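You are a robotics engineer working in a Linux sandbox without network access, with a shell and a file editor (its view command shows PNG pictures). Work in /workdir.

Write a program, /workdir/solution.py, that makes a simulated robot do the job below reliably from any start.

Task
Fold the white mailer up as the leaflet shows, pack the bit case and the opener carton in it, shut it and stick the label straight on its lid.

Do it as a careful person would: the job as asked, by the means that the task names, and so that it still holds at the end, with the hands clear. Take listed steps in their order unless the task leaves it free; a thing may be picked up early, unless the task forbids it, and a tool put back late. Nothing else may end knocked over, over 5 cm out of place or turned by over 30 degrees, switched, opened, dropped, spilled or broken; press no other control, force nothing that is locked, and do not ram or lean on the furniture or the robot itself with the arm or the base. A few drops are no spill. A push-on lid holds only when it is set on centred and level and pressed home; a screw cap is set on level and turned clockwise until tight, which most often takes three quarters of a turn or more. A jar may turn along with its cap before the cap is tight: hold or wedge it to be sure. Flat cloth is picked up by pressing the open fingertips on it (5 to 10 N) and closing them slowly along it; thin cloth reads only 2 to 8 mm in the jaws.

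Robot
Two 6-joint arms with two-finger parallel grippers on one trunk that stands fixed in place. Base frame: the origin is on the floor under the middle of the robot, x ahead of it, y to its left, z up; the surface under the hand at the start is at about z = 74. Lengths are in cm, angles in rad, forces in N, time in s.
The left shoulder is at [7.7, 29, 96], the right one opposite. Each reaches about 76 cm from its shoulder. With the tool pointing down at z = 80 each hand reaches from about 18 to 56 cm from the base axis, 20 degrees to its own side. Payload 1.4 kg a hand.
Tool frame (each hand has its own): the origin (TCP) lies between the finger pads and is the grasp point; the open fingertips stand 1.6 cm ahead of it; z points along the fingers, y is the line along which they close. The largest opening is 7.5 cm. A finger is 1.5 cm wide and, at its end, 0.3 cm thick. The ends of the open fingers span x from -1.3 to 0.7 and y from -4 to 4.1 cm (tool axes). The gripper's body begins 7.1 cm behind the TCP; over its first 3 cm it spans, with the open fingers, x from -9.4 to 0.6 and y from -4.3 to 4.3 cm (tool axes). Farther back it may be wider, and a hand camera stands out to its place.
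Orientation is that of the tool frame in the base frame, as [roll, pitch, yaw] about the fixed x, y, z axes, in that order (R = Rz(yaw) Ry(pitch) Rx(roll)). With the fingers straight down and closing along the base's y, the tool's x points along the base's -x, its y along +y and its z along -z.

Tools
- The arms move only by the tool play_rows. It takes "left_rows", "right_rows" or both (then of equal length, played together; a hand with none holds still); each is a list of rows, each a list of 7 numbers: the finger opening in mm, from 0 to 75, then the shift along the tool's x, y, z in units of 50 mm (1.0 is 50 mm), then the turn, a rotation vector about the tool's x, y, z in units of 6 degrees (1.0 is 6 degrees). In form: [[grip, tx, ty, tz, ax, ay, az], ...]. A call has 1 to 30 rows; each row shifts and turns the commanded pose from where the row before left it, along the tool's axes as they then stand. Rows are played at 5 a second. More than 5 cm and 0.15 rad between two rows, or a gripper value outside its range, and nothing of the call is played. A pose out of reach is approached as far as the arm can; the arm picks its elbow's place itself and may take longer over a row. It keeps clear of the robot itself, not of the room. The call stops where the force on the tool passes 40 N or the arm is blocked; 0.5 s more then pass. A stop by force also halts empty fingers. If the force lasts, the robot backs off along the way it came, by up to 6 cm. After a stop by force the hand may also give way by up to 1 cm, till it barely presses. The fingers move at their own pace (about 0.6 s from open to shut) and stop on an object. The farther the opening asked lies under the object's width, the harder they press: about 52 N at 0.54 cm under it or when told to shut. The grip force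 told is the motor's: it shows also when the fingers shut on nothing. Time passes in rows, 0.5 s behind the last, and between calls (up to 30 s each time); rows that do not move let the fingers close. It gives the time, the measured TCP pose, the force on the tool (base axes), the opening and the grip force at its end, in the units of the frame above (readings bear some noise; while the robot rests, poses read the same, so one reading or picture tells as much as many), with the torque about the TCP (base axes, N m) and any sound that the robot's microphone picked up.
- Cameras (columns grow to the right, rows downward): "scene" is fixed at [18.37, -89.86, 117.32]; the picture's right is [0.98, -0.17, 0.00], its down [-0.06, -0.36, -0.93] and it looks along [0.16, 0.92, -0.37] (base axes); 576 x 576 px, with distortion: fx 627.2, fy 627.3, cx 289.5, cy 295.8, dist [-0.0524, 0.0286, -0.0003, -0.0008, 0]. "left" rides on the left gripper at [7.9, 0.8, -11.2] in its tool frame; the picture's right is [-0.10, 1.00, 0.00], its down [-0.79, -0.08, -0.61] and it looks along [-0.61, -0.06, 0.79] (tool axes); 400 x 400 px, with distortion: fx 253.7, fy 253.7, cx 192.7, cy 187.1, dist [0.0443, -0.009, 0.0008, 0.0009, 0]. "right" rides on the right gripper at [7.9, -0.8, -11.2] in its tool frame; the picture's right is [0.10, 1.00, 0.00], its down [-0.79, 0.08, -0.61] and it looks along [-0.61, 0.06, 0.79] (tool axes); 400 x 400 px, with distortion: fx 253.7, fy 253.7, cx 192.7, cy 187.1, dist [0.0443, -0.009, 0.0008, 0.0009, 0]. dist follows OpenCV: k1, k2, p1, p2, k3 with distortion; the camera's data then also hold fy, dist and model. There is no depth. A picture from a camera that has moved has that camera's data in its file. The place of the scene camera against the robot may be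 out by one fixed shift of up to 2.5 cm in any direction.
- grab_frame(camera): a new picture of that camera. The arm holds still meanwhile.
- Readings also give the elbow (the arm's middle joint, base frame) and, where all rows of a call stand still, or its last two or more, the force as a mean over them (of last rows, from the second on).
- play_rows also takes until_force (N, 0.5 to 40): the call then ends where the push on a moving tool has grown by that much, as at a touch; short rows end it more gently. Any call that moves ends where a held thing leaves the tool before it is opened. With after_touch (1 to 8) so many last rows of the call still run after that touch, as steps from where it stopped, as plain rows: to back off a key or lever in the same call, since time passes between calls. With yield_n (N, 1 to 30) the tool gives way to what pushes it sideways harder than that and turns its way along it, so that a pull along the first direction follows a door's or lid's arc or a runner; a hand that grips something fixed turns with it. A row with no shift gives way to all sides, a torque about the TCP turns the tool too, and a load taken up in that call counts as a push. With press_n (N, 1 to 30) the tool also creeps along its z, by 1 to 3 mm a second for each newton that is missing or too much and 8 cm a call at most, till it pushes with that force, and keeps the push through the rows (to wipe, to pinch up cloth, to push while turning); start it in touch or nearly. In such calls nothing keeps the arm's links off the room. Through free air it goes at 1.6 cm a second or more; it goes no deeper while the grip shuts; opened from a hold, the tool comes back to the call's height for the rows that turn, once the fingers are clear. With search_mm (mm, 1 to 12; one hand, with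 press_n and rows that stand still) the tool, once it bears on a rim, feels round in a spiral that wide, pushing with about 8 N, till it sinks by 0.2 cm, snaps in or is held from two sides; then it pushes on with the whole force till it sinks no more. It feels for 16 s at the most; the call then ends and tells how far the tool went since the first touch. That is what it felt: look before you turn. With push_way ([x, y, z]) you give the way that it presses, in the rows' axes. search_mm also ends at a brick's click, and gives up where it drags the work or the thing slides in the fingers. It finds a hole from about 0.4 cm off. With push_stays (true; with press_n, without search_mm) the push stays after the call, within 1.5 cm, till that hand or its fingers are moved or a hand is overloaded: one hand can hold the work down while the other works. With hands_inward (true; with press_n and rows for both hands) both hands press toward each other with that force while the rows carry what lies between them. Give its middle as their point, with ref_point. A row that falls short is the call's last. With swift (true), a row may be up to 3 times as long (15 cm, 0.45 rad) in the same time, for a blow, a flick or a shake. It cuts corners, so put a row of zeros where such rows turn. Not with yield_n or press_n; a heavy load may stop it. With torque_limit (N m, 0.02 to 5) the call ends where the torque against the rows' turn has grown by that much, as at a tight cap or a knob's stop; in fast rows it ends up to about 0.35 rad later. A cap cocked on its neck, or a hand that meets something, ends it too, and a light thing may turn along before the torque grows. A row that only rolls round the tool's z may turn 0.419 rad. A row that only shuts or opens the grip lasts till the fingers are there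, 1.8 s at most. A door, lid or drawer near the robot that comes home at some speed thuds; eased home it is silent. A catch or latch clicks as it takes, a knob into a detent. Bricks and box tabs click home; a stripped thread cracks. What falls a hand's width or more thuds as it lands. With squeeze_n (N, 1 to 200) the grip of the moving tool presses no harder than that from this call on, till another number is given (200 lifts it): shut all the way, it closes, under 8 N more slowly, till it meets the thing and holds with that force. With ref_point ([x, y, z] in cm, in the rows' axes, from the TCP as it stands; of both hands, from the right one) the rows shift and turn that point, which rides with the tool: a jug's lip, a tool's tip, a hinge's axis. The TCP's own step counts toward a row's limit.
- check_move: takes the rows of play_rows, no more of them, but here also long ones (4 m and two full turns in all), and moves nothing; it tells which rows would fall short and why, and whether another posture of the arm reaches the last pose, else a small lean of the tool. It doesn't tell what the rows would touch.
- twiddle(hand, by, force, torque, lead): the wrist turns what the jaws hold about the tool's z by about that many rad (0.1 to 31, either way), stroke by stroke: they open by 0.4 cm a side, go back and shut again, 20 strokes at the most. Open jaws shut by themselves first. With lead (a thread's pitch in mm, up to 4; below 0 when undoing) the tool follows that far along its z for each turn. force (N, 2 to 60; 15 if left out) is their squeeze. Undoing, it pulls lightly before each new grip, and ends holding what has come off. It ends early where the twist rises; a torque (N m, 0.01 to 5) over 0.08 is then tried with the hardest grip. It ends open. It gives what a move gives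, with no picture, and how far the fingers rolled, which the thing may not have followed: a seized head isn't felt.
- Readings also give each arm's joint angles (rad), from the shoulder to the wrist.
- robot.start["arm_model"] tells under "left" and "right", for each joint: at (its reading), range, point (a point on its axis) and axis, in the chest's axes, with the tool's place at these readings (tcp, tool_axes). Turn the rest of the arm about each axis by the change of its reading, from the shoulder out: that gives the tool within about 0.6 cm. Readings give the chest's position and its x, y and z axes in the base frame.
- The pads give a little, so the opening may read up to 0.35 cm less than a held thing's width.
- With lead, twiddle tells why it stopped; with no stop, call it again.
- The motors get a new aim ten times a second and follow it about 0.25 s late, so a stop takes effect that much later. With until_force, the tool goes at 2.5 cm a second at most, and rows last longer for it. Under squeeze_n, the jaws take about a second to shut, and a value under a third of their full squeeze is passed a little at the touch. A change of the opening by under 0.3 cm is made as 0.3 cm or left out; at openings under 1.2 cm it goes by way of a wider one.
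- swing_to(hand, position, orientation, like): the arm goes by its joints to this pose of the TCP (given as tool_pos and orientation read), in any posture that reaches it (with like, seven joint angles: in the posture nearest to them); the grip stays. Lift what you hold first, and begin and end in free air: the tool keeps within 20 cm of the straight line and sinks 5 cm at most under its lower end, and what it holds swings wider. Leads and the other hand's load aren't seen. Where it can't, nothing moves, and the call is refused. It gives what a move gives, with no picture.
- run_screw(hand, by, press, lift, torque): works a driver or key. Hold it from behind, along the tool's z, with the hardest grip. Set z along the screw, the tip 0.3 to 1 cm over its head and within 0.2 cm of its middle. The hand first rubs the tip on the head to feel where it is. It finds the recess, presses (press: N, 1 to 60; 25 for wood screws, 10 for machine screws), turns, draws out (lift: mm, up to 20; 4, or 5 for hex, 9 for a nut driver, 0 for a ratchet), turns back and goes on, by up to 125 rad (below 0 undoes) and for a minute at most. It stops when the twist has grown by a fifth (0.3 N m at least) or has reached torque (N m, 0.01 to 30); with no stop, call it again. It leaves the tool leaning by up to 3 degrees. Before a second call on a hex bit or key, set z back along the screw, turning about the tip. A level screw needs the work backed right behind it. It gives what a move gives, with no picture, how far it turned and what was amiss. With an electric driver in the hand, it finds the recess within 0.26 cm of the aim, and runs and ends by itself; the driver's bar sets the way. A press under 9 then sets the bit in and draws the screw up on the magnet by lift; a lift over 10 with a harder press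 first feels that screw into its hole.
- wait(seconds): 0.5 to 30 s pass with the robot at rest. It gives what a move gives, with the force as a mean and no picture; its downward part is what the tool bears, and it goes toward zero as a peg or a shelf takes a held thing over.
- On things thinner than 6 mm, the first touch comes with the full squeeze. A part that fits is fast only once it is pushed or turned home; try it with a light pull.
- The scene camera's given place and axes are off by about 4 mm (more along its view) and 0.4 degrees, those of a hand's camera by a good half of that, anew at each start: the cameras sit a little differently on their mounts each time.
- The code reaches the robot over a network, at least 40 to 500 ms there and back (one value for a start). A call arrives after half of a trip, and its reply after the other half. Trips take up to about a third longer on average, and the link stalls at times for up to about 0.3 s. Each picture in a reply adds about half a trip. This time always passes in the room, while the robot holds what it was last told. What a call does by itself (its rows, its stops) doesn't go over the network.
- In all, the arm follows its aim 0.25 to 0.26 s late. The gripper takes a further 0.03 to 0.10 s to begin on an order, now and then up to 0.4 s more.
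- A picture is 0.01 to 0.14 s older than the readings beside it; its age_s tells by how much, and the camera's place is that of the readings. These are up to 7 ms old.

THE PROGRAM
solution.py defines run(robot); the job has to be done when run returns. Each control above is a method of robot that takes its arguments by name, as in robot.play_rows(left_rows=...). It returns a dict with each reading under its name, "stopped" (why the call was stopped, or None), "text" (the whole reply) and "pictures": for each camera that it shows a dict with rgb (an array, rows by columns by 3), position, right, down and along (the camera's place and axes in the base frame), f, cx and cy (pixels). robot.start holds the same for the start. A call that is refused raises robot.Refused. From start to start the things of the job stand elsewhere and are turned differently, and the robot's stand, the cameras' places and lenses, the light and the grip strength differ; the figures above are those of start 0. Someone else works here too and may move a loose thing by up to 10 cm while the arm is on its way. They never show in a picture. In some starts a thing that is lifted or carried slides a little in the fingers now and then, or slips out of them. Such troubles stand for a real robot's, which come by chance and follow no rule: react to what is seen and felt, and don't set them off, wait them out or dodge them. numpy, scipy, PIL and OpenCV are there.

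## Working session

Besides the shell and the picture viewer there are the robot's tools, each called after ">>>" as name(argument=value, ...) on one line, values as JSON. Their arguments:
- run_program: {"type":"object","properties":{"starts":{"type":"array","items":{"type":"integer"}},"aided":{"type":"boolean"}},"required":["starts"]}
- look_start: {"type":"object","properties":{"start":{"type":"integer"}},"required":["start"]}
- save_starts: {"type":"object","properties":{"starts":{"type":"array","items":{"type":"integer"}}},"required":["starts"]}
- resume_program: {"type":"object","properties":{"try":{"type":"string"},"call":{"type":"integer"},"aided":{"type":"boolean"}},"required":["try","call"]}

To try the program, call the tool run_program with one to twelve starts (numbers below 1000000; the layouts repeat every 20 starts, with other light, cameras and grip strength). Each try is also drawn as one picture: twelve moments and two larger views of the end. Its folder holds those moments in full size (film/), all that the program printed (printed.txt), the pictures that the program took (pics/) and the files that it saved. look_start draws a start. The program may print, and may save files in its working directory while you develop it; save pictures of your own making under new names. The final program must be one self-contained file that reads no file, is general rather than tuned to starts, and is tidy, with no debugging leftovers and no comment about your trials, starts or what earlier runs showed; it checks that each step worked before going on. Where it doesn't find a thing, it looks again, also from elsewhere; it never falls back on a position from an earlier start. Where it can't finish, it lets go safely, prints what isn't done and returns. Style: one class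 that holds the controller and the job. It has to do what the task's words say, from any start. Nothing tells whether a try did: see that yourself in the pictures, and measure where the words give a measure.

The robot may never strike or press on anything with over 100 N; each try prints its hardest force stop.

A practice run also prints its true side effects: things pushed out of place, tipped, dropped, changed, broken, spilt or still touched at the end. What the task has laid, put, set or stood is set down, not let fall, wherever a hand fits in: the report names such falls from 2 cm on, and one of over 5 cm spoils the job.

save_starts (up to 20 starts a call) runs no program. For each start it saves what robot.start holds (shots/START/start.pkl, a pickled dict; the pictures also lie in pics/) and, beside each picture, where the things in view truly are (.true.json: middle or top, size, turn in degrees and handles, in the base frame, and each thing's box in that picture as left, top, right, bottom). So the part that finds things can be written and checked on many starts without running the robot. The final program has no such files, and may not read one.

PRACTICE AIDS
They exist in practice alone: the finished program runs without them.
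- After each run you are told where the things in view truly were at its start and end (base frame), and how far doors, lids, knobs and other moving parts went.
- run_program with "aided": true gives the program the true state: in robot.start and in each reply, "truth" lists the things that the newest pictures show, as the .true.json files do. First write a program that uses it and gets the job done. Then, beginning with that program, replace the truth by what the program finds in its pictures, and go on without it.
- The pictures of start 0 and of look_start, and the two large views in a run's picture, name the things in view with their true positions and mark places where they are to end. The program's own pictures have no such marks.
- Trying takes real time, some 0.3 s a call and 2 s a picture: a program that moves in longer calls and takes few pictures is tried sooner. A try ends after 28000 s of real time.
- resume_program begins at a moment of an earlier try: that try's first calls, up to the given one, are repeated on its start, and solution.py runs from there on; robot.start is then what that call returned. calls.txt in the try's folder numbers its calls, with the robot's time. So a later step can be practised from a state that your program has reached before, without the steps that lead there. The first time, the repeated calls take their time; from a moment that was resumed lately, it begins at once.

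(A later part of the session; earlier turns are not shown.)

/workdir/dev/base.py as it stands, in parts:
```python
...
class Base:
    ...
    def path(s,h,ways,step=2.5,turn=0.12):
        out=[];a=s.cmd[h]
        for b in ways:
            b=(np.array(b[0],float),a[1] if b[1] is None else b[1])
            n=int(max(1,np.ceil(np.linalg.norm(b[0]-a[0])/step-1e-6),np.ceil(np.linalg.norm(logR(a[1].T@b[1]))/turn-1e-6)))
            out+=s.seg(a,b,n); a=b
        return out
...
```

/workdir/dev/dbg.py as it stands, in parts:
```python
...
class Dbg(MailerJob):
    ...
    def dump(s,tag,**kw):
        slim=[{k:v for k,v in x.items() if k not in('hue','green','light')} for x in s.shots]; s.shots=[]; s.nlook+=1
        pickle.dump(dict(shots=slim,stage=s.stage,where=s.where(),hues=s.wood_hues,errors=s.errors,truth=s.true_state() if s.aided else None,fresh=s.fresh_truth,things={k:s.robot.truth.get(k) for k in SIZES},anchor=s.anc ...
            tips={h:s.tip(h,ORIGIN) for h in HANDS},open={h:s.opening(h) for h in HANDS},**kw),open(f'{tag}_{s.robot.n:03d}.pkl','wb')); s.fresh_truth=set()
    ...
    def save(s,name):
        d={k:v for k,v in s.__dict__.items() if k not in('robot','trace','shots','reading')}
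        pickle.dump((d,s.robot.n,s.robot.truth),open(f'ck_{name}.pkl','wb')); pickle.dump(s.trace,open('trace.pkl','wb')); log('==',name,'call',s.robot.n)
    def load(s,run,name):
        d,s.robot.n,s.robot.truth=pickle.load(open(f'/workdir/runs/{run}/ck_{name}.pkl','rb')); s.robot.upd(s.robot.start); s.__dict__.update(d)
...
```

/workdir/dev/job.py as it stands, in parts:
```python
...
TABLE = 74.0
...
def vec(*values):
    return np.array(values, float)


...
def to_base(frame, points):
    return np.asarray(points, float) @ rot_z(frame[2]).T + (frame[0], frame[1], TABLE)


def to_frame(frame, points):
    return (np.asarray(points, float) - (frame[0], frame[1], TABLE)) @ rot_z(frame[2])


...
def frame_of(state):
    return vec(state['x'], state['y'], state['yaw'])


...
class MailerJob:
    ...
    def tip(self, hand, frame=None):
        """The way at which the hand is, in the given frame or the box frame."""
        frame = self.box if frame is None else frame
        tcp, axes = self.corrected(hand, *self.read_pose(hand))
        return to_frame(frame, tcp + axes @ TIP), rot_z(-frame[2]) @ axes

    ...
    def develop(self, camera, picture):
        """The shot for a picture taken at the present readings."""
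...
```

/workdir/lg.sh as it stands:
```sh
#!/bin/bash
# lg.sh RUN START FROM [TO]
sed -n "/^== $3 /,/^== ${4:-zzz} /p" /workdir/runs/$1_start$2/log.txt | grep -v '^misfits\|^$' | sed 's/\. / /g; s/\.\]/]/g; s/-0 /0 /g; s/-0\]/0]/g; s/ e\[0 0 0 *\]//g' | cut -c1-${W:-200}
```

View /workdir/tmp/v.png

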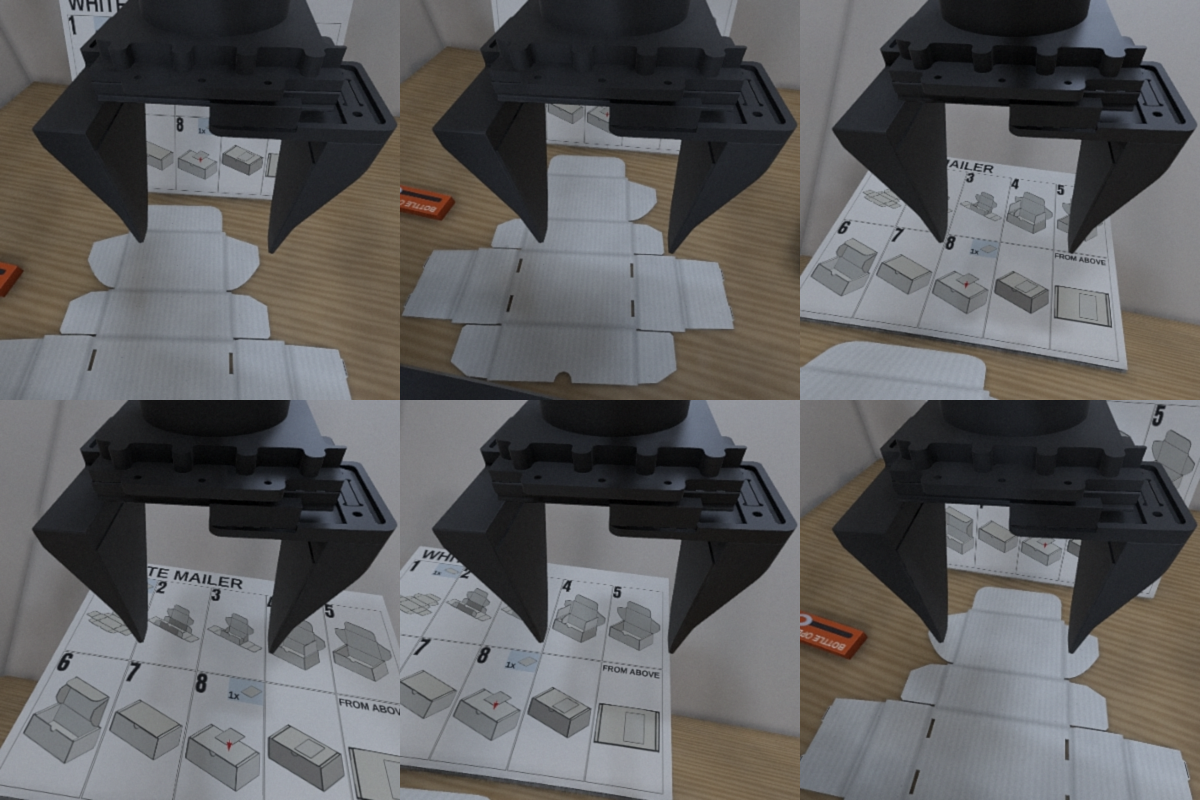

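```bash
cd /workdir && W=230 ./lg.sh 120 13 shut | head -75; ./lg.sh 120 9 shut peel | tail -22
```

```text
== shut call 411
412 [620] lower_lid:1641 L[5.9 1.3 15 ] e[-0.1 0.1 0.2] F[-1 1 -1] o0.0 R[2 -5.2 19.6] e[-0.1 0 0 ] F[-8 -2 -2] o0.0 | box[0   0.1  0.2]
413 [624] lower_lid:1645 R[-1.7 -1 15.4] e[0 0.2 0.1] F[6 2 2] o0.0 | lid 36 tuck 63
414 [626] lower_lid:1647 L[1.7 1.1 13.3] e[0.5 -0.1 0.2] F[4 0 1] o0.0 
415 [627] lower_lid:1648 L[0.5 1 12.3] e[0.6 -0.2 0.3] F[5 -1 0] o0.0 R[-3 -1.2 14.1] e[-0.1 0 -0.1] F[5 1 1] o0.0 | back 89 lid 45
416 [631] lower_lid:1652 L[0.5 1 12.3] e[0.6 -0.2 0.2] F[4 0 1] o0.0 R[-4.3 -1.2 9.6] e[-0.8 0 0 ] F[-6 -1 3] o0.0 | tuck 108
417 [632] lower_lid:1656 L[0.2 1.1 11.9] e[0.7 -0.1 0.2] F[4 0 2] o0.0 R[-4.1 -1.2 9 ] e[-0.6 0 -0.2] F[-3 0 3] o0.0 | lid 48 tuck 112
418 [633] lower_lid:1656 L[-0.3 1 11.3] e[0.6 -0.2 0.2] F[3 1 4] o0.0 R[-4.2 -1.2 8.4] e[-0.5 0 -0.2] F[-2 0 2] o0.0 | lid 53
419 [634] lower_lid:1656 L[-0.7 1.1 10.8] e[0.6 -0.1 0.3] F[3 0 3] o0.0 R[-4.2 -1.3 7.8] e[-0.2 -0.1 -0.2] F[-2 1 2] o0.0 | lid 58
420 [635] lower_lid:1656 L[-1.2 1 10.4] e[0.3 -0.2 0.3] F[4 2 5] o0.0 R[-4.4 -1.3 7.4] e[-0.1 -0.1 -0.3] F[-3 -1 0] o0.0 | lid 62 tuck 110 box[0.1 0.1 1.3]
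421 [636] lower_lid:1656 L[-1.5 1 10 ] e[0.2 -0.2 0.3] F[3 1 7] o0.0 R[-4.7 -1.3 7.4] e[0 -0.1 -0.3] F[2 2 -2] o0.0 | back 91 lid 64 tuck 108 Lwing 94
422 [639] lower_lid:1658 R[-6.8 -7.8 12.3] e[1.2 0.2 0.3] F[4 1 -1] o0.0 | tuck 104
423 [641] lower_lid:1659 L[-1.1 0 8.1] e[1.3 -1.2 1 ] F[4 3 25] o0.0 | lid 69 Lwing 88
424 [648] lower_lid:1660 
425 [651] lower_lid:1661 L[-0.6 1.7 12 ] e[-1.5 0.5 -1 ] F[-4 0 -1] o0.0 | lid 47 tuck 66 Lwing 90 box[-2.7  0.3  4.3]
426 [653] shut:1667 L[-2.6 21.4 14.6] e[-1.6 0.4 -0.4] F[1 0 -2] o7.48 R[-0.3 -20.8 15.8] e[0.7 0.2 0.8] F[-5 0 -2] o7.48 | lid 42 box[-2.8  0.4  5 ]
429 LOOK shut:1668 [37.4 10.7 18.3] lid44 tuck69 w0.05 266/329 ERR [0.1 0.2 -0.4] tuck+4 Linner-4 Router-4
!!!! FAIL shut the lid the lid does not stay shut ['shut:1669']
431 [655] back_out:988 L[1.3 21.1 14.5] e[-0.5 0.2 -0.1] F[0 0 0] o7.48 | box[-0.1 -0.1  0.4]
432 [657] back_out:993 L[1.4 23.6 21 ] e[-0.1 0.2 -0.1] F[-1 -1 -2] o7.48 
433 [657] back_out:988 R[0.9 -21.6 15.8] e[0.2 0 0 ] F[0 1 -1] o7.48 
434 [659] review:1802 L[-1 21.1 15 ] e[0 0.1 0 ] F[1 0 2] o7.48 R[-0.6 -21.2 15.3] e[0.4 -0.2 0.3] F[-6 -1 -2] o7.48 
437 LOOK review:1803 [37.4 10.7 18.6] w0.06 250/317 ERR [0.1 0.1 -0.2] Linner-4 Router-4
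438 [663] lower_lid:1641 L[1.7 1 13.7] e[-0.3 -0.2 -0.3] F[1 1 0] o0.0 R[-2.9 -5.2 16.6] e[-0.2 0 0 ] F[-5 -2 -1] o0.0 
439 [665] lower_lid:1651 L[0 1.3 12.1] e[0.1 0.1 0 ] F[5 -1 0] o0.0 | lid 45
440 [669] lower_lid:1652 L[0 1.3 12 ] e[0.1 0.1 0 ] F[2 0 0] o0.0 R[-3.9 -0.8 9.8] e[-0.3 0.4 0.1] F[-4 -2 2] o0.0 | lid 62 tuck 71 box[ 1.9 0   3.2]
441 [670] lower_lid:1656 L[-0.4 1.3 11.8] e[0 0.1 0.1] F[1 0 -1] o0.0 R[-3.5 -1.1 9.3] e[0.1 0.1 0.1] F[-1 0 4] o0.0 | tuck 76 box[ 2.3 0   3.9]
442 [671] lower_lid:1656 L[-1 1.2 11.3] e[-0.1 0 0.1] F[2 -1 0] o0.0 R[-3.6 -1 8.7] e[0.1 0.2 0.1] F[-1 -1 3] o0.0 | lid 66 tuck 78 Lwing 88
443 [672] lower_lid:1656 L[-1.2 1.2 10.7] e[0 0 0.2] F[2 0 1] o0.0 R[-4 -1.2 8 ] e[0 0 -0.1] F[-1 0 3] o0.0 
444 [674] lower_lid:1656 L[-1.3 1 10.3] e[0.3 -0.2 0.3] F[1 1 3] o0.0 R[-4.2 -1.3 7.7] e[0.2 -0.1 -0.1] F[0 0 3] o0.0 | lid 68
445 [674] lower_lid:1656 L[-1.7 1.1 9.8] e[0.1 -0.1 0.1] F[2 0 2] o0.0 R[-4.5 -1.3 7.4] e[0.1 -0.1 -0.3] F[3 0 -1] o0.0 | lid 72 tuck 69
446 [677] lower_lid:1658 R[-7.9 -8.2 12.1] e[0.1 -0.2 0.1] F[4 1 -1] o0.0 | tuck 65
447 [680] lower_lid:1659 L[-1.6 0.8 7.1] e[0.8 -0.4 0.1] F[2 0 13] o0.0 | lid 86 tuck 37
448 [686] lower_lid:1660 
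449 [690] lower_lid:1661 L[0.8 1.4 12.7] e[-0.1 0.2 -0.3] F[-4 1 -1] o0.0 | front 90 lid 53 tuck 52
450 [692] shut:1667 L[-1.3 21 14.9] e[-0.3 0 -0.1] F[2 -1 0] o7.48 R[-1 -21 15.1] e[0 0 0.1] F[-6 0 -1] o7.51 
453 LOOK shut:1668 [39.6 11.3 21.6] lid55 tuck60 w0.08 306/378 ERR [0 -0.1 -0.8] tuck+8 Linner-4 Router-4
!!!! FAIL shut the lid the lid does not stay shut ['shut:1669']
455 [694] back_out:988 L[-2.5 21.4 14.9] e[0 0.1 0 ] F[2 -2 0] o7.48 | box[0  0.1 0.8]
456 [695] back_out:993 L[-3.2 24.4 21.4] e[0.1 0.4 0.1] F[2 -1 2] o7.48 
457 [696] back_out:988 R[-4.4 -20.6 15.3] e[0 0 0.1] F[-5 1 -2] o7.51 
458 [697] review:1802 L[-1.2 20.8 15 ] e[-0.2 -0.2 0 ] F[0 2 3] o7.48 R[-1 -21.3 15.1] e[0 -0.3 0.1] F[-6 0 -2] o7.51 
461 LOOK review:1803 [39.7 11.3 22.1] tuck55 w0.05 335/392 ERR [0.1 -0.1 -0.3] Linner-4 Router-4
462 [701] lower_lid:1641 L[0.6 1 13 ] e[0 -0.2 -0.1] F[4 -1 0] o0.0 R[-4.4 -5.2 14.8] e[-0.2 0 0 ] F[-4 -1 -1] o0.0 
463 [702] lower_lid:1651 L[-0.1 1.2 12 ] e[0.1 0 0 ] F[3 0 1] o0.0 
464 [707] lower_lid:1652 L[-0.1 1.2 12 ] F[1 0 -1] o0.0 R[-3.7 -1 10 ] e[-0.1 0.2 0.3] F[-6 -1 2] o0.0 | lid 70 tuck 58 box[1  0.1 2.1]
465 [708] lower_lid:1656 L[-0.5 1.2 11.7] F[4 0 0] o0.0 R[-3.8 -1.1 9.3] e[-0.2 0.1 0.1] F[-1 0 3] o0.0 | lid 74
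466 [709] lower_lid:1656 L[-0.8 1.2 11.3] e[0.1 0 0.1] F[3 -1 1] o0.0 R[-3.9 -1.1 8.6] e[-0.1 0.1 0 ] F[-1 -1 2] o0.0 | lid 78 box[1.2 0  2.7]
467 [710] lower_lid:1656 L[-1.3 1.2 10.7] e[0 0 0.2] F[2 0 2] o0.0 R[-3.9 -1.2 8.1] e[0.1 0 0 ] F[0 1 3] o0.0 | lid 81
468 [711] lower_lid:1656 L[-1.5 1.2 10.1] F[0 0 1] o0.0 R[-4.1 -1.2 7.8] e[0.3 0 0 ] F[2 2 0] o0.0 | lid 83
469 [712] lower_lid:1656 L[-1.8 1.3 9.6] e[-0.1 0.1 -0.1] F[1 0 0] o0.0 R[-4.5 -1.3 7.6] e[0.2 -0.1 -0.1] F[2 0 0] o0.0 
470 [715] lower_lid:1658 R[-7.8 -8.1 11.9] e[0.2 -0.1 -0.1] F[2 0 -1] o0.0 | lid 71 tuck 60
471 [717] lower_lid:1659 L[-1.3 0.7 7.1] e[1.1 -0.5 0 ] F[0 0 12] o0.0 | lid 86 tuck 45
472 [724] lower_lid:1660 
473 [727] lower_lid:1661 L[1 1.2 13.1] e[0.1 0 0.1] F[2 0 0] o0.0 | lid 54 tuck 52
474 [729] shut:1667 L[-0.7 20.9 14.9] e[0.3 -0.1 -0.1] F[2 -1 0] o7.51 R[-1.2 -21.1 15.2] e[-0.2 -0.1 0.2] F[-7 0 -1] o7.51 
477 LOOK shut:1668 [40.9 11.7 24.4] lid56 w0.06 306/375 ERR [0.1 0 -0.5] tuck+37 Linner-4 Router-4
!!!! FAIL shut the lid the lid does not stay shut ['shut:1669']
479 [731] back_out:988 L[-1.1 21 14.9] e[0.1 0.1 0 ] F[1 -1 0] o7.51 | box[-0.1  0   0.5]
480 [732] back_out:993 L[-2.2 23.9 21.1] e[-0.1 0.1 -0.1] F[1 -1 -1] o7.51 
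481 [733] back_out:988 R[-3.2 -21 15.4] e[0 0 0.1] F[-4 0 -2] o7.51 
482 [735] review:1802 L[-1 20.9 15.2] e[0 -0.1 0.2] F[0 1 2] o7.51 R[-1.1 -21.2 15.2] e[-0.1 -0.2 0.2] F[-7 1 -2] o7.51 
485 LOOK review:1803 [40.8 11.6 24.6] w0.06 310/375 ERR [0 -0.1 -0.3] tuck+37 Linner-4 Router-4
486 [739] lower_lid:1641 L[0.4 1.2 13.1] e[-0.2 0 -0.1] F[4 -1 -1] o0.0 R[-4.3 -5.2 14.6] e[-0.2 0 -0.2] F[4 -1 -1] o0.0 
487 [740] lower_lid:1651 L[-0.2 1.2 12.1] e[-0.1 0 0 ] F[3 0 0] o0.0 
488 [745] lower_lid:1652 L[-0.3 1.2 12.1] e[-0.1 0 0 ] F[1 0 0] o0.0 R[-3.8 -1 9.9] e[-0.3 0.2 0.2] F[-6 -1 2] o0.0 | lid 71 tuck 58 box[0.9 0.2 1.7]
489 [746] lower_lid:1656 L[-0.5 1.2 11.7] e[-0.1 0 0 ] F[3 -1 0] o0.0 R[-3.7 -1.1 9.3] e[-0.2 0.1 0.1] F[0 0 2] o0.0 | lid 74 box[1.2 0.1 2.1]
490 [747] lower_lid:1656 L[-0.8 1.3 11.3] e[0.1 0.1 0.1] F[3 0 2] o0.0 R[-3.8 -1.1 8.6] e[-0.1 0.1 0.1] F[0 0 3] o0.0 | lid 78
491 [748] lower_lid:1656 L[-1.2 1 10.6] e[0 -0.2 0 ] F[2 0 0] o0.0 R[-4 -1 8.1] e[0.1 0.2 0.1] F[-2 0 2] o0.0 | lid 81
492 [749] lower_lid:1656 L[-1.5 1.2 10.1] F[0 0 2] o0.0 R[-4 -1.2 7.7] e[0.3 0 0 ] F[5 2 -1] o0.0 | lid 83
493 [749] lower_lid:1656 L[-1.7 1.2 9.7] F[0 -1 2] o0.0 R[-4.5 -1.4 7.5] e[0.2 -0.2 -0.2] F[3 0 0] o0.0 
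494 [752] lower_lid:1658 R[-8 -8.3 11.9] e[0 -0.3 -0.1] F[5 0 -1] o0.0 | lid 70 tuck 61
495 [755] lower_lid:1659 L[-1.4 0.9 7 ] e[1 -0.3 0 ] F[1 0 13] o0.0 | lid 86 tuck 48
496 [761] lower_lid:1660 | tuck 45
497 [764] lower_lid:1661 L[1.1 1.3 12.8] e[0.2 0.1 -0.2] F[-4 2 -1] o0.0 | lid 54 tuck 52
== shut call 427
428 [637] lower_lid:1641 L[5.8 1.1 14.9] e[0 -0.1 0 ] F[5 -2 -1] o0.0 R[1.7 -5.2 19.4] e[-0.2 0 -0.1] F[2 0 0] o0.0 | box[-0.1 0   0.3]
429 [641] lower_lid:1645 R[-1.6 -1 15.6] e[0.2 0.2 0.3] F[4 1 2] o0.0 | lid 33 tuck 61
430 [643] lower_lid:1647 L[1.7 1.2 13.4] e[0.6 0 0.2] F[5 0 1] o0.0 
431 [644] lower_lid:1648 L[0.5 1.1 12.2] e[0.6 -0.1 0.2] F[5 0 0] o0.0 R[-2.9 -1.2 14.2] F[5 1 -1] o0.0 | back 91 lid 42
432 [648] lower_lid:1652 L[0.4 1.1 12.2] e[0.5 -0.1 0.2] F[3 0 -1] o0.0 R[-4.1 -1.1 9.7] e[-0.5 0.1 0 ] F[-6 -3 3] o0.0 | tuck 114
433 [650] lower_lid:1656 L[0.1 1.2 11.9] e[0.6 0 0.2] F[5 -1 1] o0.0 R[-4 -1.2 9.2] e[-0.4 0 0 ] F[-3 1 2] o0.0 | lid 45 tuck 116
434 [650] lower_lid:1656 L[-0.5 1.1 11.4] e[0.4 -0.1 0.2] F[3 0 4] o0.0 R[-4.1 -1.3 8.4] e[-0.3 -0.1 -0.2] F[-1 0 3] o0.0 | lid 52
435 [652] lower_lid:1656 L[-0.9 1 10.9] e[0.4 -0.2 0.3] F[4 0 3] o0.0 R[-4.2 -1.4 7.8] e[-0.2 -0.2 -0.2] F[-2 0 2] o0.0 | lid 56 tuck 115 box[-0.1 0   1.6]
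436 [652] lower_lid:1656 L[-1.2 1 10.3] e[0.3 -0.2 0.3] F[1 1 4] o0.0 R[-4.4 -1.4 7.6] e[-0.1 -0.2 -0.2] F[-3 -1 1] o0.0 | lid 62 tuck 112
437 [653] lower_lid:1656 L[-1.8 1.1 9.8] e[-0.1 -0.1 0.1] F[3 0 4] o0.0 R[-4.7 -1.4 7.3] e[-0.1 -0.2 -0.4] F[1 2 -1] o0.0 | lid 67 tuck 107 Rwing 94
438 [656] lower_lid:1658 R[-7 -7.8 12.4] e[1 0.2 0.4] F[3 2 -1] o0.0 | tuck 104
439 [658] lower_lid:1659 L[-1.2 0.4 7.7] e[1.2 -0.8 0.6] F[4 0 20] o0.0 | lid 77 tuck 100 Rwing 91
440 [665] lower_lid:1660 | Rwing 88
441 [668] lower_lid:1661 L[-0.3 1.7 12.3] e[-1.2 0.5 -0.6] F[-4 1 -1] o0.0 
442 [670] shut:1667 L[-2.2 21.3 14.7] e[-1.2 0.3 -0.3] F[2 0 0] o7.47 R[-0.5 -20.9 15.6] e[0.5 0.1 0.6] F[-4 -1 -2] o7.47 
445 LOOK shut:1668 [39 10.4 12.1] w0.07 263/327 ERR [0 0.1 -0.2] lid+14 tuck-12 Lwing-6 Router-4
== peel call 445
```

```bash
cd /workdir && ./lg.sh 120 9 peel | cut -c1-170 | tail -42; python3 - <<'E'
from PIL import Image
fs=['runs/120_start9/pics/%s'%n for n in ('457_left.png','458_right.png','459_scene.png','476_left.png','477_right.png','478_scene.png')]
W=Image.new('RGB',(1200,800))
for i,f in enumerate(fs): W.paste(Image.open(f).convert('RGB').resize((400,400)),(i%3*400,i//3*400))
W.save('tmp/v.png')
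E
```

```text
== peel call 445
446 [675] peel_label:1685 R[-8.4 -43.5 22 ] e[0 0.2 0.1] F[-1 1 -2] o7.47 | box[0  -0.1  0.2]
448 [676] peel_label:1685 R[-11 -56.6 19.6] e[-0.3 0.1 0.1] F[-4 3 -2] o7.47 
found label [ 41.5 -47.1  35.2] error [-0.01, 0.28] 0.1 pictures 2
450 [680] peel_label:1688 R[-15.8 -59.4 8.1] e[-0.2 0 -0.2] F[-1 1 2] o3.01 
451 [682] peel_label:1689 R[-12 -57.6 7.4] e[0 0.1 -0.1] F[0 -4 -2] o3.01 
452 [684] peel_label:1690 R[-11.8 -57.6 7.8] e[0.2 0.2 0.3] F[-1 -3 0] o0.02 
453 [688] peel_label:1691 R[-11.7 -57.8 16.5] e[0.2 0 0 ] F[0 0 -2] o0.02 
== label call 454
455 [692] measure_hold:1700 R[-3.1 -19.3 11.2] e[0 -0.1 0.2] F[2 -1 0] o0.02 
456 [696] measure_hold:1704 L[-2.8 -13.8 21.3] e[-0.2 0 -0.3] F[-4 7 -3] o7.47 
458 [699] measure_hold:1709 L[-1.4 21.2 15 ] e[-0.4 0.2 0 ] F[3 1 1] o7.47 
HOLD [-2.5  0  10 ] [-2.2  0.3  9.2] pictures 1 true skew 8.6 [41.3, -7.8, 84.5] 23 [40  -9.1 11.2]
461 LOOK lay_label:1716 [38.9 10.1 11.4] w0.06 132/173 ERR [-0.1 -0.1 -0.8] lid+14 tuck-12 Lwing-6 Router-4
462 [702] lay_label:1717 R[-1.2 -1.3 14.6] e[0.2 0.1 0.1] F[0 -1 -4] o0.02 | box[0.2 0.1 0.8]
463 [706] lay_label:1719 R[-1.6 -1.5 7.9] e[0.6 0 0.8] F[-2 -3 7] o0.02 
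464 [709] lay_label:1720 L[2.5 -1.6 9 ] e[-0.3 0.1 0.2] F[-3 1 1] o0.0 
465 [710] lay_label:1721 L[3.9 -2.3 7.2] e[1.1 -0.5 0.4] F[0 1 8] o0.0 
466 [711] lay_label:1723 R[-1.4 -1.5 8.5] e[0.6 0 0.9] F[1 2 -3] o1.22 
467 [713] lay_label:1725 R[-3.3 -1.5 8.8] F[3 1 -2] o1.22  !! out of reach right hand out of reach, approached as far as the arm can: row 6 (row 6: joint 6 at its end (1 
468 [714] lay_label:1725 R[-4.1 -1.5 8.8] F[3 1 1] o1.2  !! out of reach right hand out of reach, approached as far as the arm can: row 4 (row 4: joint 6 at its end (1 is
469 [715] lay_label:1725 R[-5.1 -1.7 8.1] e[-1 -0.2 -0.8] F[1 -1 1] o1.22 
470 [716] lay_label:1726 R[-5.5 -1.8 7.5] F[1 0 2] o1.22  !! out of reach right hand out of reach, approached as far as the arm can: row 1 (row 1: joint 6 at its end (1 i
471 [717] lay_label:1726 R[-5.2 -1.8 10.2] F[1 2 -5] o1.22  !! out of reach right hand out of reach, approached as far as the arm can: row 1 (row 1: joint 6 at its end (1
472 [723] stick_label:1732 R[-1 -21.1 15.1] e[0 -0.1 0.1] F[-4 0 -2] o7.47 
473 [725] stick_label:1733 R[-0.1 -7.2 8.6] e[-0.1 -0.1 0.3] F[0 -1 2] o0.0 
474 [726] stick_label:1733 R[0.8 -6.3 7.4] e[0.8 0.9 0.9] F[-2 -1 8] o0.0 
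475 [727] stick_label:1733 R[1 -6.9 7.1] e[1 0.3 -0.3] F[3 1 11] o0.0 
476 [730] stick_label:1735 L[-3 -2.5 8.2] e[0.6 -0.7 0.5] F[1 1 1] o0.0 | lid 88 tuck 91
477 [735] stick_label:1735 L[-3.5 0 7.6] e[0.1 0 0 ] F[-1 0 -2] o0.0 | lid 91 tuck 88
478 [739] stick_label:1735 L[-3.5 -3.7 7.4] e[0.1 -0.2 -0.2] F[1 1 -2] o0.0 
479 [741] stick_label:1737 L[0.3 10.2 14.7] e[0.3 0 -0.1] F[-4 1 0] o0.0 
480 [743] stick_label:1738 R[-0.1 -7.8 10.4] e[-0.1 0 -0.4] F[1 0 -3] o0.0 
481 [745] stick_label:1739 L[-0.9 20.8 15 ] e[0.1 -0.2 0 ] F[0 -1 -1] o7.47 R[-0.9 -20.8 15 ] e[0.1 0.2 0 ] F[-1 -1 -1] o7.5 
484 LOOK stick_label:1740 [39 10.3 11.8] w0.08 295/370 ERR [0.1 0.1 0 ] Lwing-6 Router-4
485 [749] stick_label:1743 L[-1.2 -1.6 18.5] e[0 -0.1 0.1] F[-4 4 -1] o7.47 | box[-0.1 -0.1  0 ]
487 [752] stick_label:1746 L[-1.1 21.3 15 ] e[-0.1 0.3 0 ] F[4 -1 1] o7.47 
LABEL [ 0.2 -1.8  6.4] -1.6 3
== end call 487
```

View /workdir/tmp/v.png

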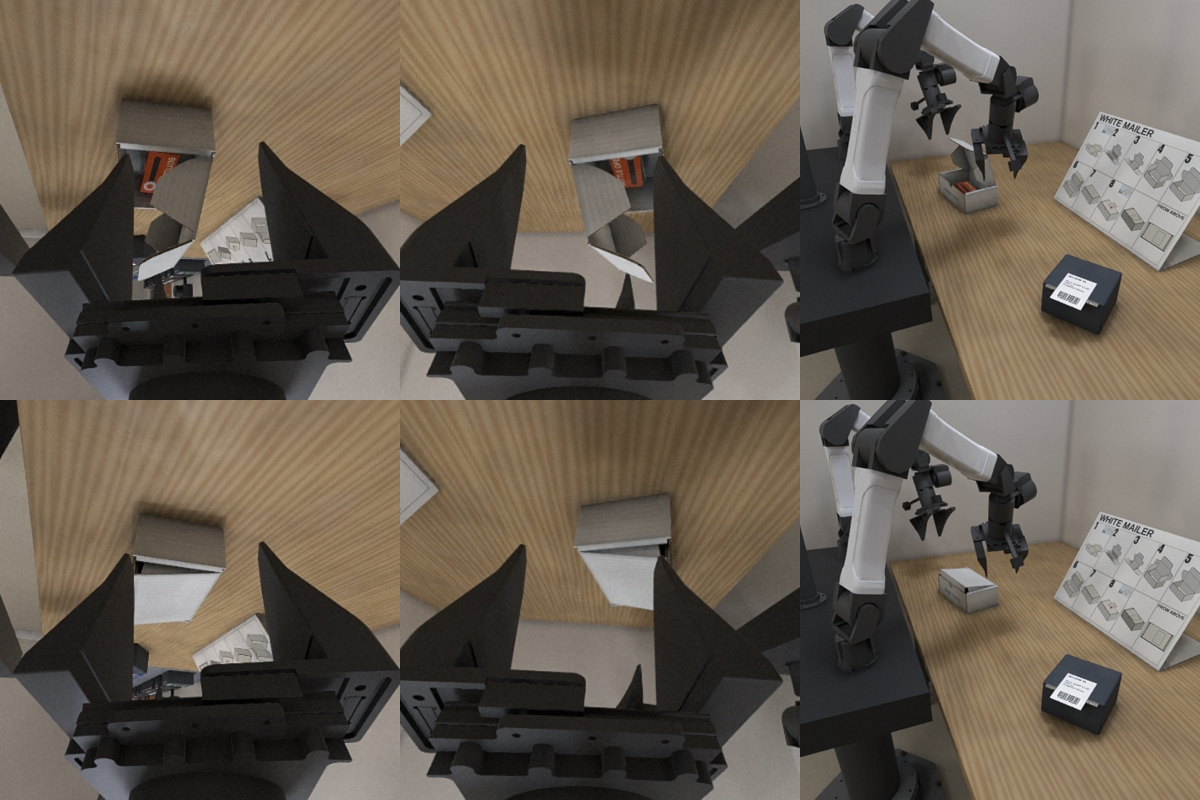

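```bash
cd /workdir && cat tmp/things.py; cat > tmp/th2.py <<'E'
import sys,pickle,glob,os
sys.path.insert(0,'/workdir/dev')
from job import *
np.set_printoptions(suppress=True,precision=1)
for f in sorted(glob.glob('/workdir/runs/*/trace.pkl')):
    try: T=pickle.load(open(f,'rb'))
    except Exception as e: continue
    if not isinstance(T,list) or not any(isinstance(t,dict) and t.get('stage')=='wings' for t in T): continue
    d=os.path.dirname(f); out=[]
    for g in sorted(glob.glob(d+'/look_*.pkl')):
        L=pickle.load(open(g,'rb'))
        if L['stage'] in('wings','shut') and L['truth'] and L['anchor'] is not None:
            t,m=L['anchor']; s=L['stage'][0]
            for k in('bit case','opener carton'):
                th=L['things'][k]
                if th and k in L['fresh']:
                    p=to_base(m,to_frame(t,th['centre'])); s+=f" {k[0]}{to_frame(frame_of(L['truth']),p)[1]:.1f}"
            out.append(s+f" lid{L['truth']['lid']:.0f}")
    print(d[-12:],' | '.join(out[:5]))
E
python3 tmp/th2.py
```

```text
import sys; sys.path.insert(0,'/workdir/dev')
import pickle,numpy as np
from job import *
np.set_printoptions(suppress=True,precision=1)
for run in sys.argv[1:]:
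    T=pickle.load(open(f'/workdir/runs/{run}/trace.pkl','rb')); A=pickle.load(open(f'/workdir/runs/{run}/ck_end.pkl','rb'))[0]['anchor']; last={}
    for t in T:
        if t['stage'] in('case','carton','wings','shut'):
            for k,v in t['things'].items():
                if k=='label': continue
                c=to_base(A[1],to_frame(A[0],v['centre'])); b=frame_of(t['state']); p=np.r_[to_frame(b,c),wrap(v['yaw']+A[1][2]-A[0][2]-b[2]-90,180)]
                if abs(p[1])<6 and np.abs((p-last.get(k,99))*(1,1,1,.1)).max()>0.25: print(run,t['n'],t['where'],k,p,'box err',(t['box']-b)); last[k]=p
/103_start19 w b0.4 o0.0 lid-26 | w b0.5 o0.1 lid-25 | s b0.4 o0.1 lid19
s/104_start1 w b0.3 o0.4 lid-26 | w b0.4 o0.6 lid-25 | w b0.3 o0.5 lid19 | s b0.3 o0.5 lid52 | s o0.5 lid52
s/104_start8 w b-0.5 o-0.1 lid-30 | w b-0.3 o0.1 lid-26 | w b-0.5 o-0.1 lid17 | s b-0.6 o-0.2 lid92
/120_start10 w b1.0 o1.0 lid-27 | w b1.0 o1.1 lid-28 | w b1.0 o0.9 lid18 | s b0.8 o1.6 lid61
/120_start13 w b0.8 o1.2 lid-27 | w b0.8 o1.1 lid-25 | w b0.7 o1.2 lid19 | s b0.3 o1.7 lid42 | s b0.3 o1.7 lid42
s/120_start9 w b0.4 o1.0 lid-27 | w b0.5 o1.2 lid-25 | w b1.9 o-1.9 lid17 | s b1.9 o-2.2 lid78
```

```bash
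cd /workdir && ./lg.sh 120 10 shut | cut -c1-190 | grep -v 'peel_label\|measure' ; grep -c . runs/103_start19/log.txt; ./lg.sh 104 1 shut | cut -c1-190 | head -20
```

```text
== shut call 372
373 [692] lower_lid:1641 L[5.9 1.3 14.8] e[0 0.1 0 ] F[4 -1 0] o0.0 R[1.6 -5.2 19.5] e[-0.2 0 0.1] F[-6 -2 -1] o0.0 | back 87 box[0  0.1 0.2]
374 [696] lower_lid:1645 R[-1.7 -1 15.3] e[0.1 0.2 0.2] F[7 3 2] o0.0 | lid 38 tuck 62
375 [698] lower_lid:1647 L[1.4 1.1 13.3] e[0.2 -0.1 0.2] F[4 0 0] o0.0 
376 [700] lower_lid:1648 L[0.3 1 12.3] e[0.4 -0.2 0.3] F[4 0 1] o0.0 R[-3 -1.1 13.9] e[-0.1 0.1 0 ] F[5 2 0] o0.0 | back 88 lid 47
377 [704] lower_lid:1652 L[0.3 1 12.3] e[0.4 -0.2 0.3] F[3 0 0] o0.0 R[-4.1 -1.1 9.6] e[-0.6 0.1 -0.1] F[-7 -2 2] o0.0 | tuck 110
378 [706] lower_lid:1656 L[0 1.1 12 ] e[0.5 -0.1 0.3] F[-2 1 0] o0.0 R[-4.1 -1.2 9.1] e[-0.5 0 -0.1] F[-3 0 3] o0.0 | lid 49
379 [707] lower_lid:1656 L[-0.5 1.1 11.4] e[0.4 -0.1 0.2] F[5 0 2] o0.0 R[-4.1 -1.3 8.3] e[-0.4 -0.1 -0.3] F[0 0 1] o0.0 | lid 55 tuck 112
380 [708] lower_lid:1656 L[-0.9 1 10.8] e[0.4 -0.2 0.3] F[1 1 4] o0.0 R[-4.2 -1.3 7.8] e[-0.2 -0.1 -0.2] F[0 -1 2] o0.0 | lid 60
381 [710] lower_lid:1656 L[-1.1 0.9 10.3] e[0.4 -0.3 0.2] F[5 0 4] o0.0 R[-4.4 -1.3 7.5] e[0 -0.1 -0.2] F[0 2 -1] o0.0 | lid 64 tuck 110 Lwing 99 box[ 0 0  1]
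382 [711] lower_lid:1656 L[-1.3 0.9 10.1] e[0.5 -0.3 0.4] F[3 0 7] o0.0 R[-4.7 -1.3 7.5] e[0 -0.1 -0.2] F[2 1 -2] o0.0 | tuck 107 Lwing 97
383 [714] lower_lid:1658 R[-7.1 -7.9 12.3] e[0.9 0.1 0.3] F[2 2 -2] o0.0 | tuck 102
384 [717] lower_lid:1659 L[-0.6 0 8.1] e[1.7 -1.2 1.1] F[1 1 23] o0.0 | front 88 back 91 lid 66 Lwing 93
385 [724] lower_lid:1660 | Lwing 88
386 [727] lower_lid:1661 L[-0.4 1.8 12.1] e[-1.3 0.6 -0.9] F[-5 1 0] o0.0 | lid 61 tuck 105 Lwing 90 Ltop 77 box[-1.5  0.4 -0.2]
387 [730] shut:1667 L[-2.1 21.4 14.9] e[-1.1 0.4 -0.1] F[3 -1 1] o7.48 R[-0.5 -21 15.6] e[0.5 0 0.6] F[-4 0 -1] o7.51 
390 LOOK shut:1668 [38.8 10.5 12 ] w0.06 264/352 ERR [0 0 0.1] lid+31 tuck-17 Ltop+4 Linner-5
== peel call 390
found label [ 36 -42  14] error [-0.21, 0.04] -0.8 pictures 2
== label call 399
HOLD [-2.5  0  25 ] [-2.5 0  25 ] pictures 1 true skew 23.7 [42.3, -7.6, 84.3] 23 [40.3 -9.1 11.2]
406 LOOK lay_label:1716 [38.6 10.3 11.8] w0.05 216/284 ERR [-0.2 -0.2 -0.1] lid+31 tuck-17 Ltop+4 Linner-5
407 [771] lay_label:1717 R[-0.8 -1.8 14.4] e[-0.1 0 0 ] F[1 1 0] o0.03 | box[0.3 0.1 0.1]
408 [775] lay_label:1719 R[-2.1 -1.6 7.9] e[0.5 0.2 0.8] F[-1 -2 4] o0.03 | lid 84 tuck 95 box[0.4 0.3 0.1]
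409 [778] lay_label:1720 L[2.6 -1.6 8.8] e[-0.2 0.2 0 ] F[-4 2 1] o0.0 
410 [780] lay_label:1721 L[3.3 -2 7.1] e[0.5 -0.2 0.2] F[-2 1 6] o0.0 
411 [782] lay_label:1723 R[-2.4 -1.8 7.7] F[1 1 -2] o1.22 | lid 86 tuck 93 box[0.2 0.3 0.1]
412 [784] lay_label:1725 R[-5.5 -1.7 8.2] e[0 0.1 -0.1] F[2 1 -2] o1.22 
413 [786] lay_label:1726 R[-5.5 -1.8 11.7] e[0 0 0.1] F[0 -1 -2] o1.22 
414 [791] stick_label:1732 R[-1 -21 15.2] e[0 0 0.2] F[2 2 0] o7.51 
415 [794] stick_label:1733 R[0 -7.3 8.5] e[0 -0.1 0.1] F[0 -1 2] o0.0 | lid 88
416 [795] stick_label:1733 R[0 -7.2 6.6] e[0 -0.1 0.1] F[0 -1 4] o0.0 | lid 90 tuck 90
417 [797] stick_label:1733 R[-0.1 -7.3 6.2] e[-0.1 -0.2 -0.3] F[-1 -1 14] o0.0 | Rinner 99
418 [800] stick_label:1735 L[-3.6 -1.8 7.6] e[0 0 -0.1] F[3 -1 -1] o0.0 
419 [805] stick_label:1735 L[-3.6 0.1 7.6] e[0 0 -0.1] F[-1 -1 -3] o0.0 
420 [810] stick_label:1735 L[-3.5 -3.5 7.6] e[0.1 0 0 ] F[-1 1 -1] o0.0 
421 [812] stick_label:1737 L[0 10.4 14.8] e[0 0.1 0 ] F[0 -1 -2] o0.0 
422 [814] stick_label:1738 R[-0.1 -7.7 10.5] e[-0.1 0 -0.4] F[-1 0 -2] o0.0 
423 [817] stick_label:1739 L[-1 20.9 15 ] e[0 -0.1 0 ] F[-1 0 -2] o7.51 R[-0.8 -20.8 15 ] e[0.2 0.2 0 ] F[5 1 0] o7.51 
426 LOOK stick_label:1740 [38.8 10.6 11.9] w0.07 324/397 ERR [0.1 0 0 ] Ltop+4 Linner-5
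427 [824] stick_label:1743 L[2.1 0.6 18.2] e[0.1 0.1 0.1] F[-4 3 -1] o7.51 | box[-0.1 0   0 ]
429 [829] stick_label:1746 L[-1.3 21 15 ] e[-0.3 0 0 ] F[3 -1 1] o7.51 
LABEL [0  -2   6.4] -1.1 3
== end call 429
333
== shut call 391
392 [584] lower_lid:1573 L[6 1.1 14.7] e[0 -0.1 -0.1] F[5 -1 0] o0.0 R[2 -5.2 19.7] e[-0.2 0 0.1] F[-6 -2 -1] o0.0 | box[ 0.1 -0.3  0.2]
393 [587] lower_lid:1577 R[-1.7 -0.9 15.4] e[0.1 0.3 0.1] F[3 2 2] o0.0 | lid 35 tuck 69
394 [589] lower_lid:1579 L[1.7 1.1 13.3] e[0.5 -0.1 0.2] F[5 -1 1] o0.0 | lid 37 tuck 62
395 [591] lower_lid:1580 L[0.4 1.1 12.4] e[0.6 -0.1 0.3] F[4 0 0] o0.0 R[-2.9 -1 14.1] e[0 0.2 -0.1] F[5 2 0] o0.0 | back 90 lid 44
396 [595] lower_lid:1584 R[-4.1 -1 9.7] e[-0.4 0.2 -0.1] F[-6 -3 3] o0.0 | tuck 109
397 [596] lower_lid:1587 L[0 1.1 11.7] e[0.8 -0.1 0.4] F[3 0 2] o0.0 R[-4.3 -1.1 9 ] e[-0.4 0.1 -0.1] F[-1 1 2] o0.0 | lid 49
398 [597] lower_lid:1587 L[-0.4 1 11.2] e[0.7 -0.2 0.4] F[3 1 1] o0.0 R[-4.7 -1.2 8.3] e[-0.7 0 -0.1] F[-1 -1 2] o0.0 | lid 54 tuck 105
399 [598] lower_lid:1587 L[-0.7 1 10.7] e[0.8 -0.2 0.5] F[2 1 2] o0.0 R[-4.9 -1.2 7.7] e[-0.6 0 -0.2] F[-2 -1 3] o0.0 | lid 58 tuck 103
400 [598] lower_lid:1587 L[-0.4 0.8 10.4] e[1.3 -0.4 0.7] F[2 2 5] o0.0 R[-5.1 -1.1 7.5] e[-0.5 0.1 -0.1] F[-2 -1 2] o0.0 
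401 [601] lower_lid:1588 R[-7.7 -7.9 12 ] e[0.3 0.1 0 ] F[3 2 -2] o0.0 | lid 62 tuck 63
402 [604] lower_lid:1589 L[-1.4 1.3 7 ] e[1 0.1 0 ] F[0 -1 12] o0.0 | lid 85 tuck 42
403 [610] lower_lid:1590 | tuck 39
404 [614] lower_lid:1591 L[1.1 1.3 13 ] e[0.1 0.1 0 ] F[-3 0 0] o0.0 | lid 52 tuck 50
405 [616] shut:1597 L[-0.9 21 15 ] e[0.1 0 0 ] F[3 0 0] o7.49 R[-1 -20.8 15.1] e[0 0.2 0.1] F[-2 0 -1] o7.5 
408 LOOK shut:1598 [37.4 10.1 9.5] lid53 tuck92 w0.05 214/266 ERR [-0.1 0.2 -0.1] tuck+42 Lwing-8 Rwing-5
!!!! FAIL shut the lid the lid does not stay shut ['shut:1599']
410 [617] back_out:954 L[-1 21 15] e[-0.1 0 0 ] F[3 1 0] o7.49 
411 [619] back_out:959 L[-2 23.9 21.2] e[0 0.1 -0.1] F[1 0 -1] o7.49 
412 [620] back_out:954 R[-0.9 -20.7 15.2] e[0.1 0 0.1] F[-3 -1 -1] o7.5 
```

```bash
cd /workdir && cat runs/120_start9/pics/395_left.json | tr -d '\n ' | cut -c1-600; echo; cat > tmp/mk_items.py <<'E'
"""collect left-camera pictures of items with truth"""
import sys,pickle,glob,os,json
sys.path.insert(0,'/workdir/dev')
from job import *
from PIL import Image
class R: 
    start=None
out=[]
for d in sorted(glob.glob('/workdir/runs/1[0-9][0-9]_start*')):
    if not os.path.exists(d+'/trace.pkl'): continue
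    T=pickle.load(open(d+'/trace.pkl','rb')); T=[t for t in T if t['stage'] in('clear','case','carton') and t['things']]
    if not T: continue
    cks={}
    pics=[(f,json.load(open(f))) for f in sorted(glob.glob(d+'/pics/*_left.json'))]
    used=set()
    for t in T:
        w=t['where'].split(':')[0]
        if w not in('pick','pack','clear_table','set_down'): continue
        if t['stage'] not in cks: cks[t['stage']]=pickle.load(open(d+f"/ck_{t['stage']}.pkl",'rb'))[0]
        ck=cks[t['stage']]; r=t['reading']
        tcp=vec(*r['left_tool_pos']); ax=Rotation.from_euler('xyz',r['left_orientation']).as_matrix()
        for f,j in pics:
            e=(vec(*j['position'])-tcp)@ax
            e0=pics[0][1]
            if f in used: continue
            m=ck['sightings'][0][0]
            m=[s[0] for s in ck['sightings'] if s[0]['camera']=='left'][0]
            if np.linalg.norm(e-m['eye'])<0.06:
                used.add(f)
                job_=MailerJob.__new__(MailerJob); job_.__dict__.update(ck); job_.reading=r
                pic=dict(j,rgb=np.array(Image.open(f[:-5]+'.png').convert('RGB')))
                shot=job_.develop('left',pic); A=ck['anchor']
                for k,v in t['things'].items():
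                    if k=='label': continue
                    c=to_base(A[1],to_frame(A[0],v['centre'])); tip=t['tips']['left']
                    if np.linalg.norm(c[:2]-tip[0][:2])>5: continue
                    out.append(dict(file=f[14:],where=t['where'],name=k,true=vec(*c[:2],v['yaw']+A[1][2]-A[0][2]),z=c[2]-TABLE,tilt=v.get('tilt'),tip=tip,open=t['open']['left'],
                       shot={k:(v.astype(np.float16) if k in('hue','green','light') else v) for k,v in shot.items()}))
print(len(out)); pickle.dump(out,open('/workdir/tmp/items.pkl','wb'))
E
python3 tmp/mk_items.py
```

```text
{"position":[23.83,35.49,87.55],"right":[0.0595,0.9965,0.0584],"down":[0.6176,-0.0827,0.7821],"along":[0.7843,-0.0105,-0.6203],"f":253.7,"cx":192.7,"cy":187.1,"fy":253.7,"dist":[0.0443,-0.009,0.0008,0.0009,0],"model":"radial","age_s":0.047}

63
```

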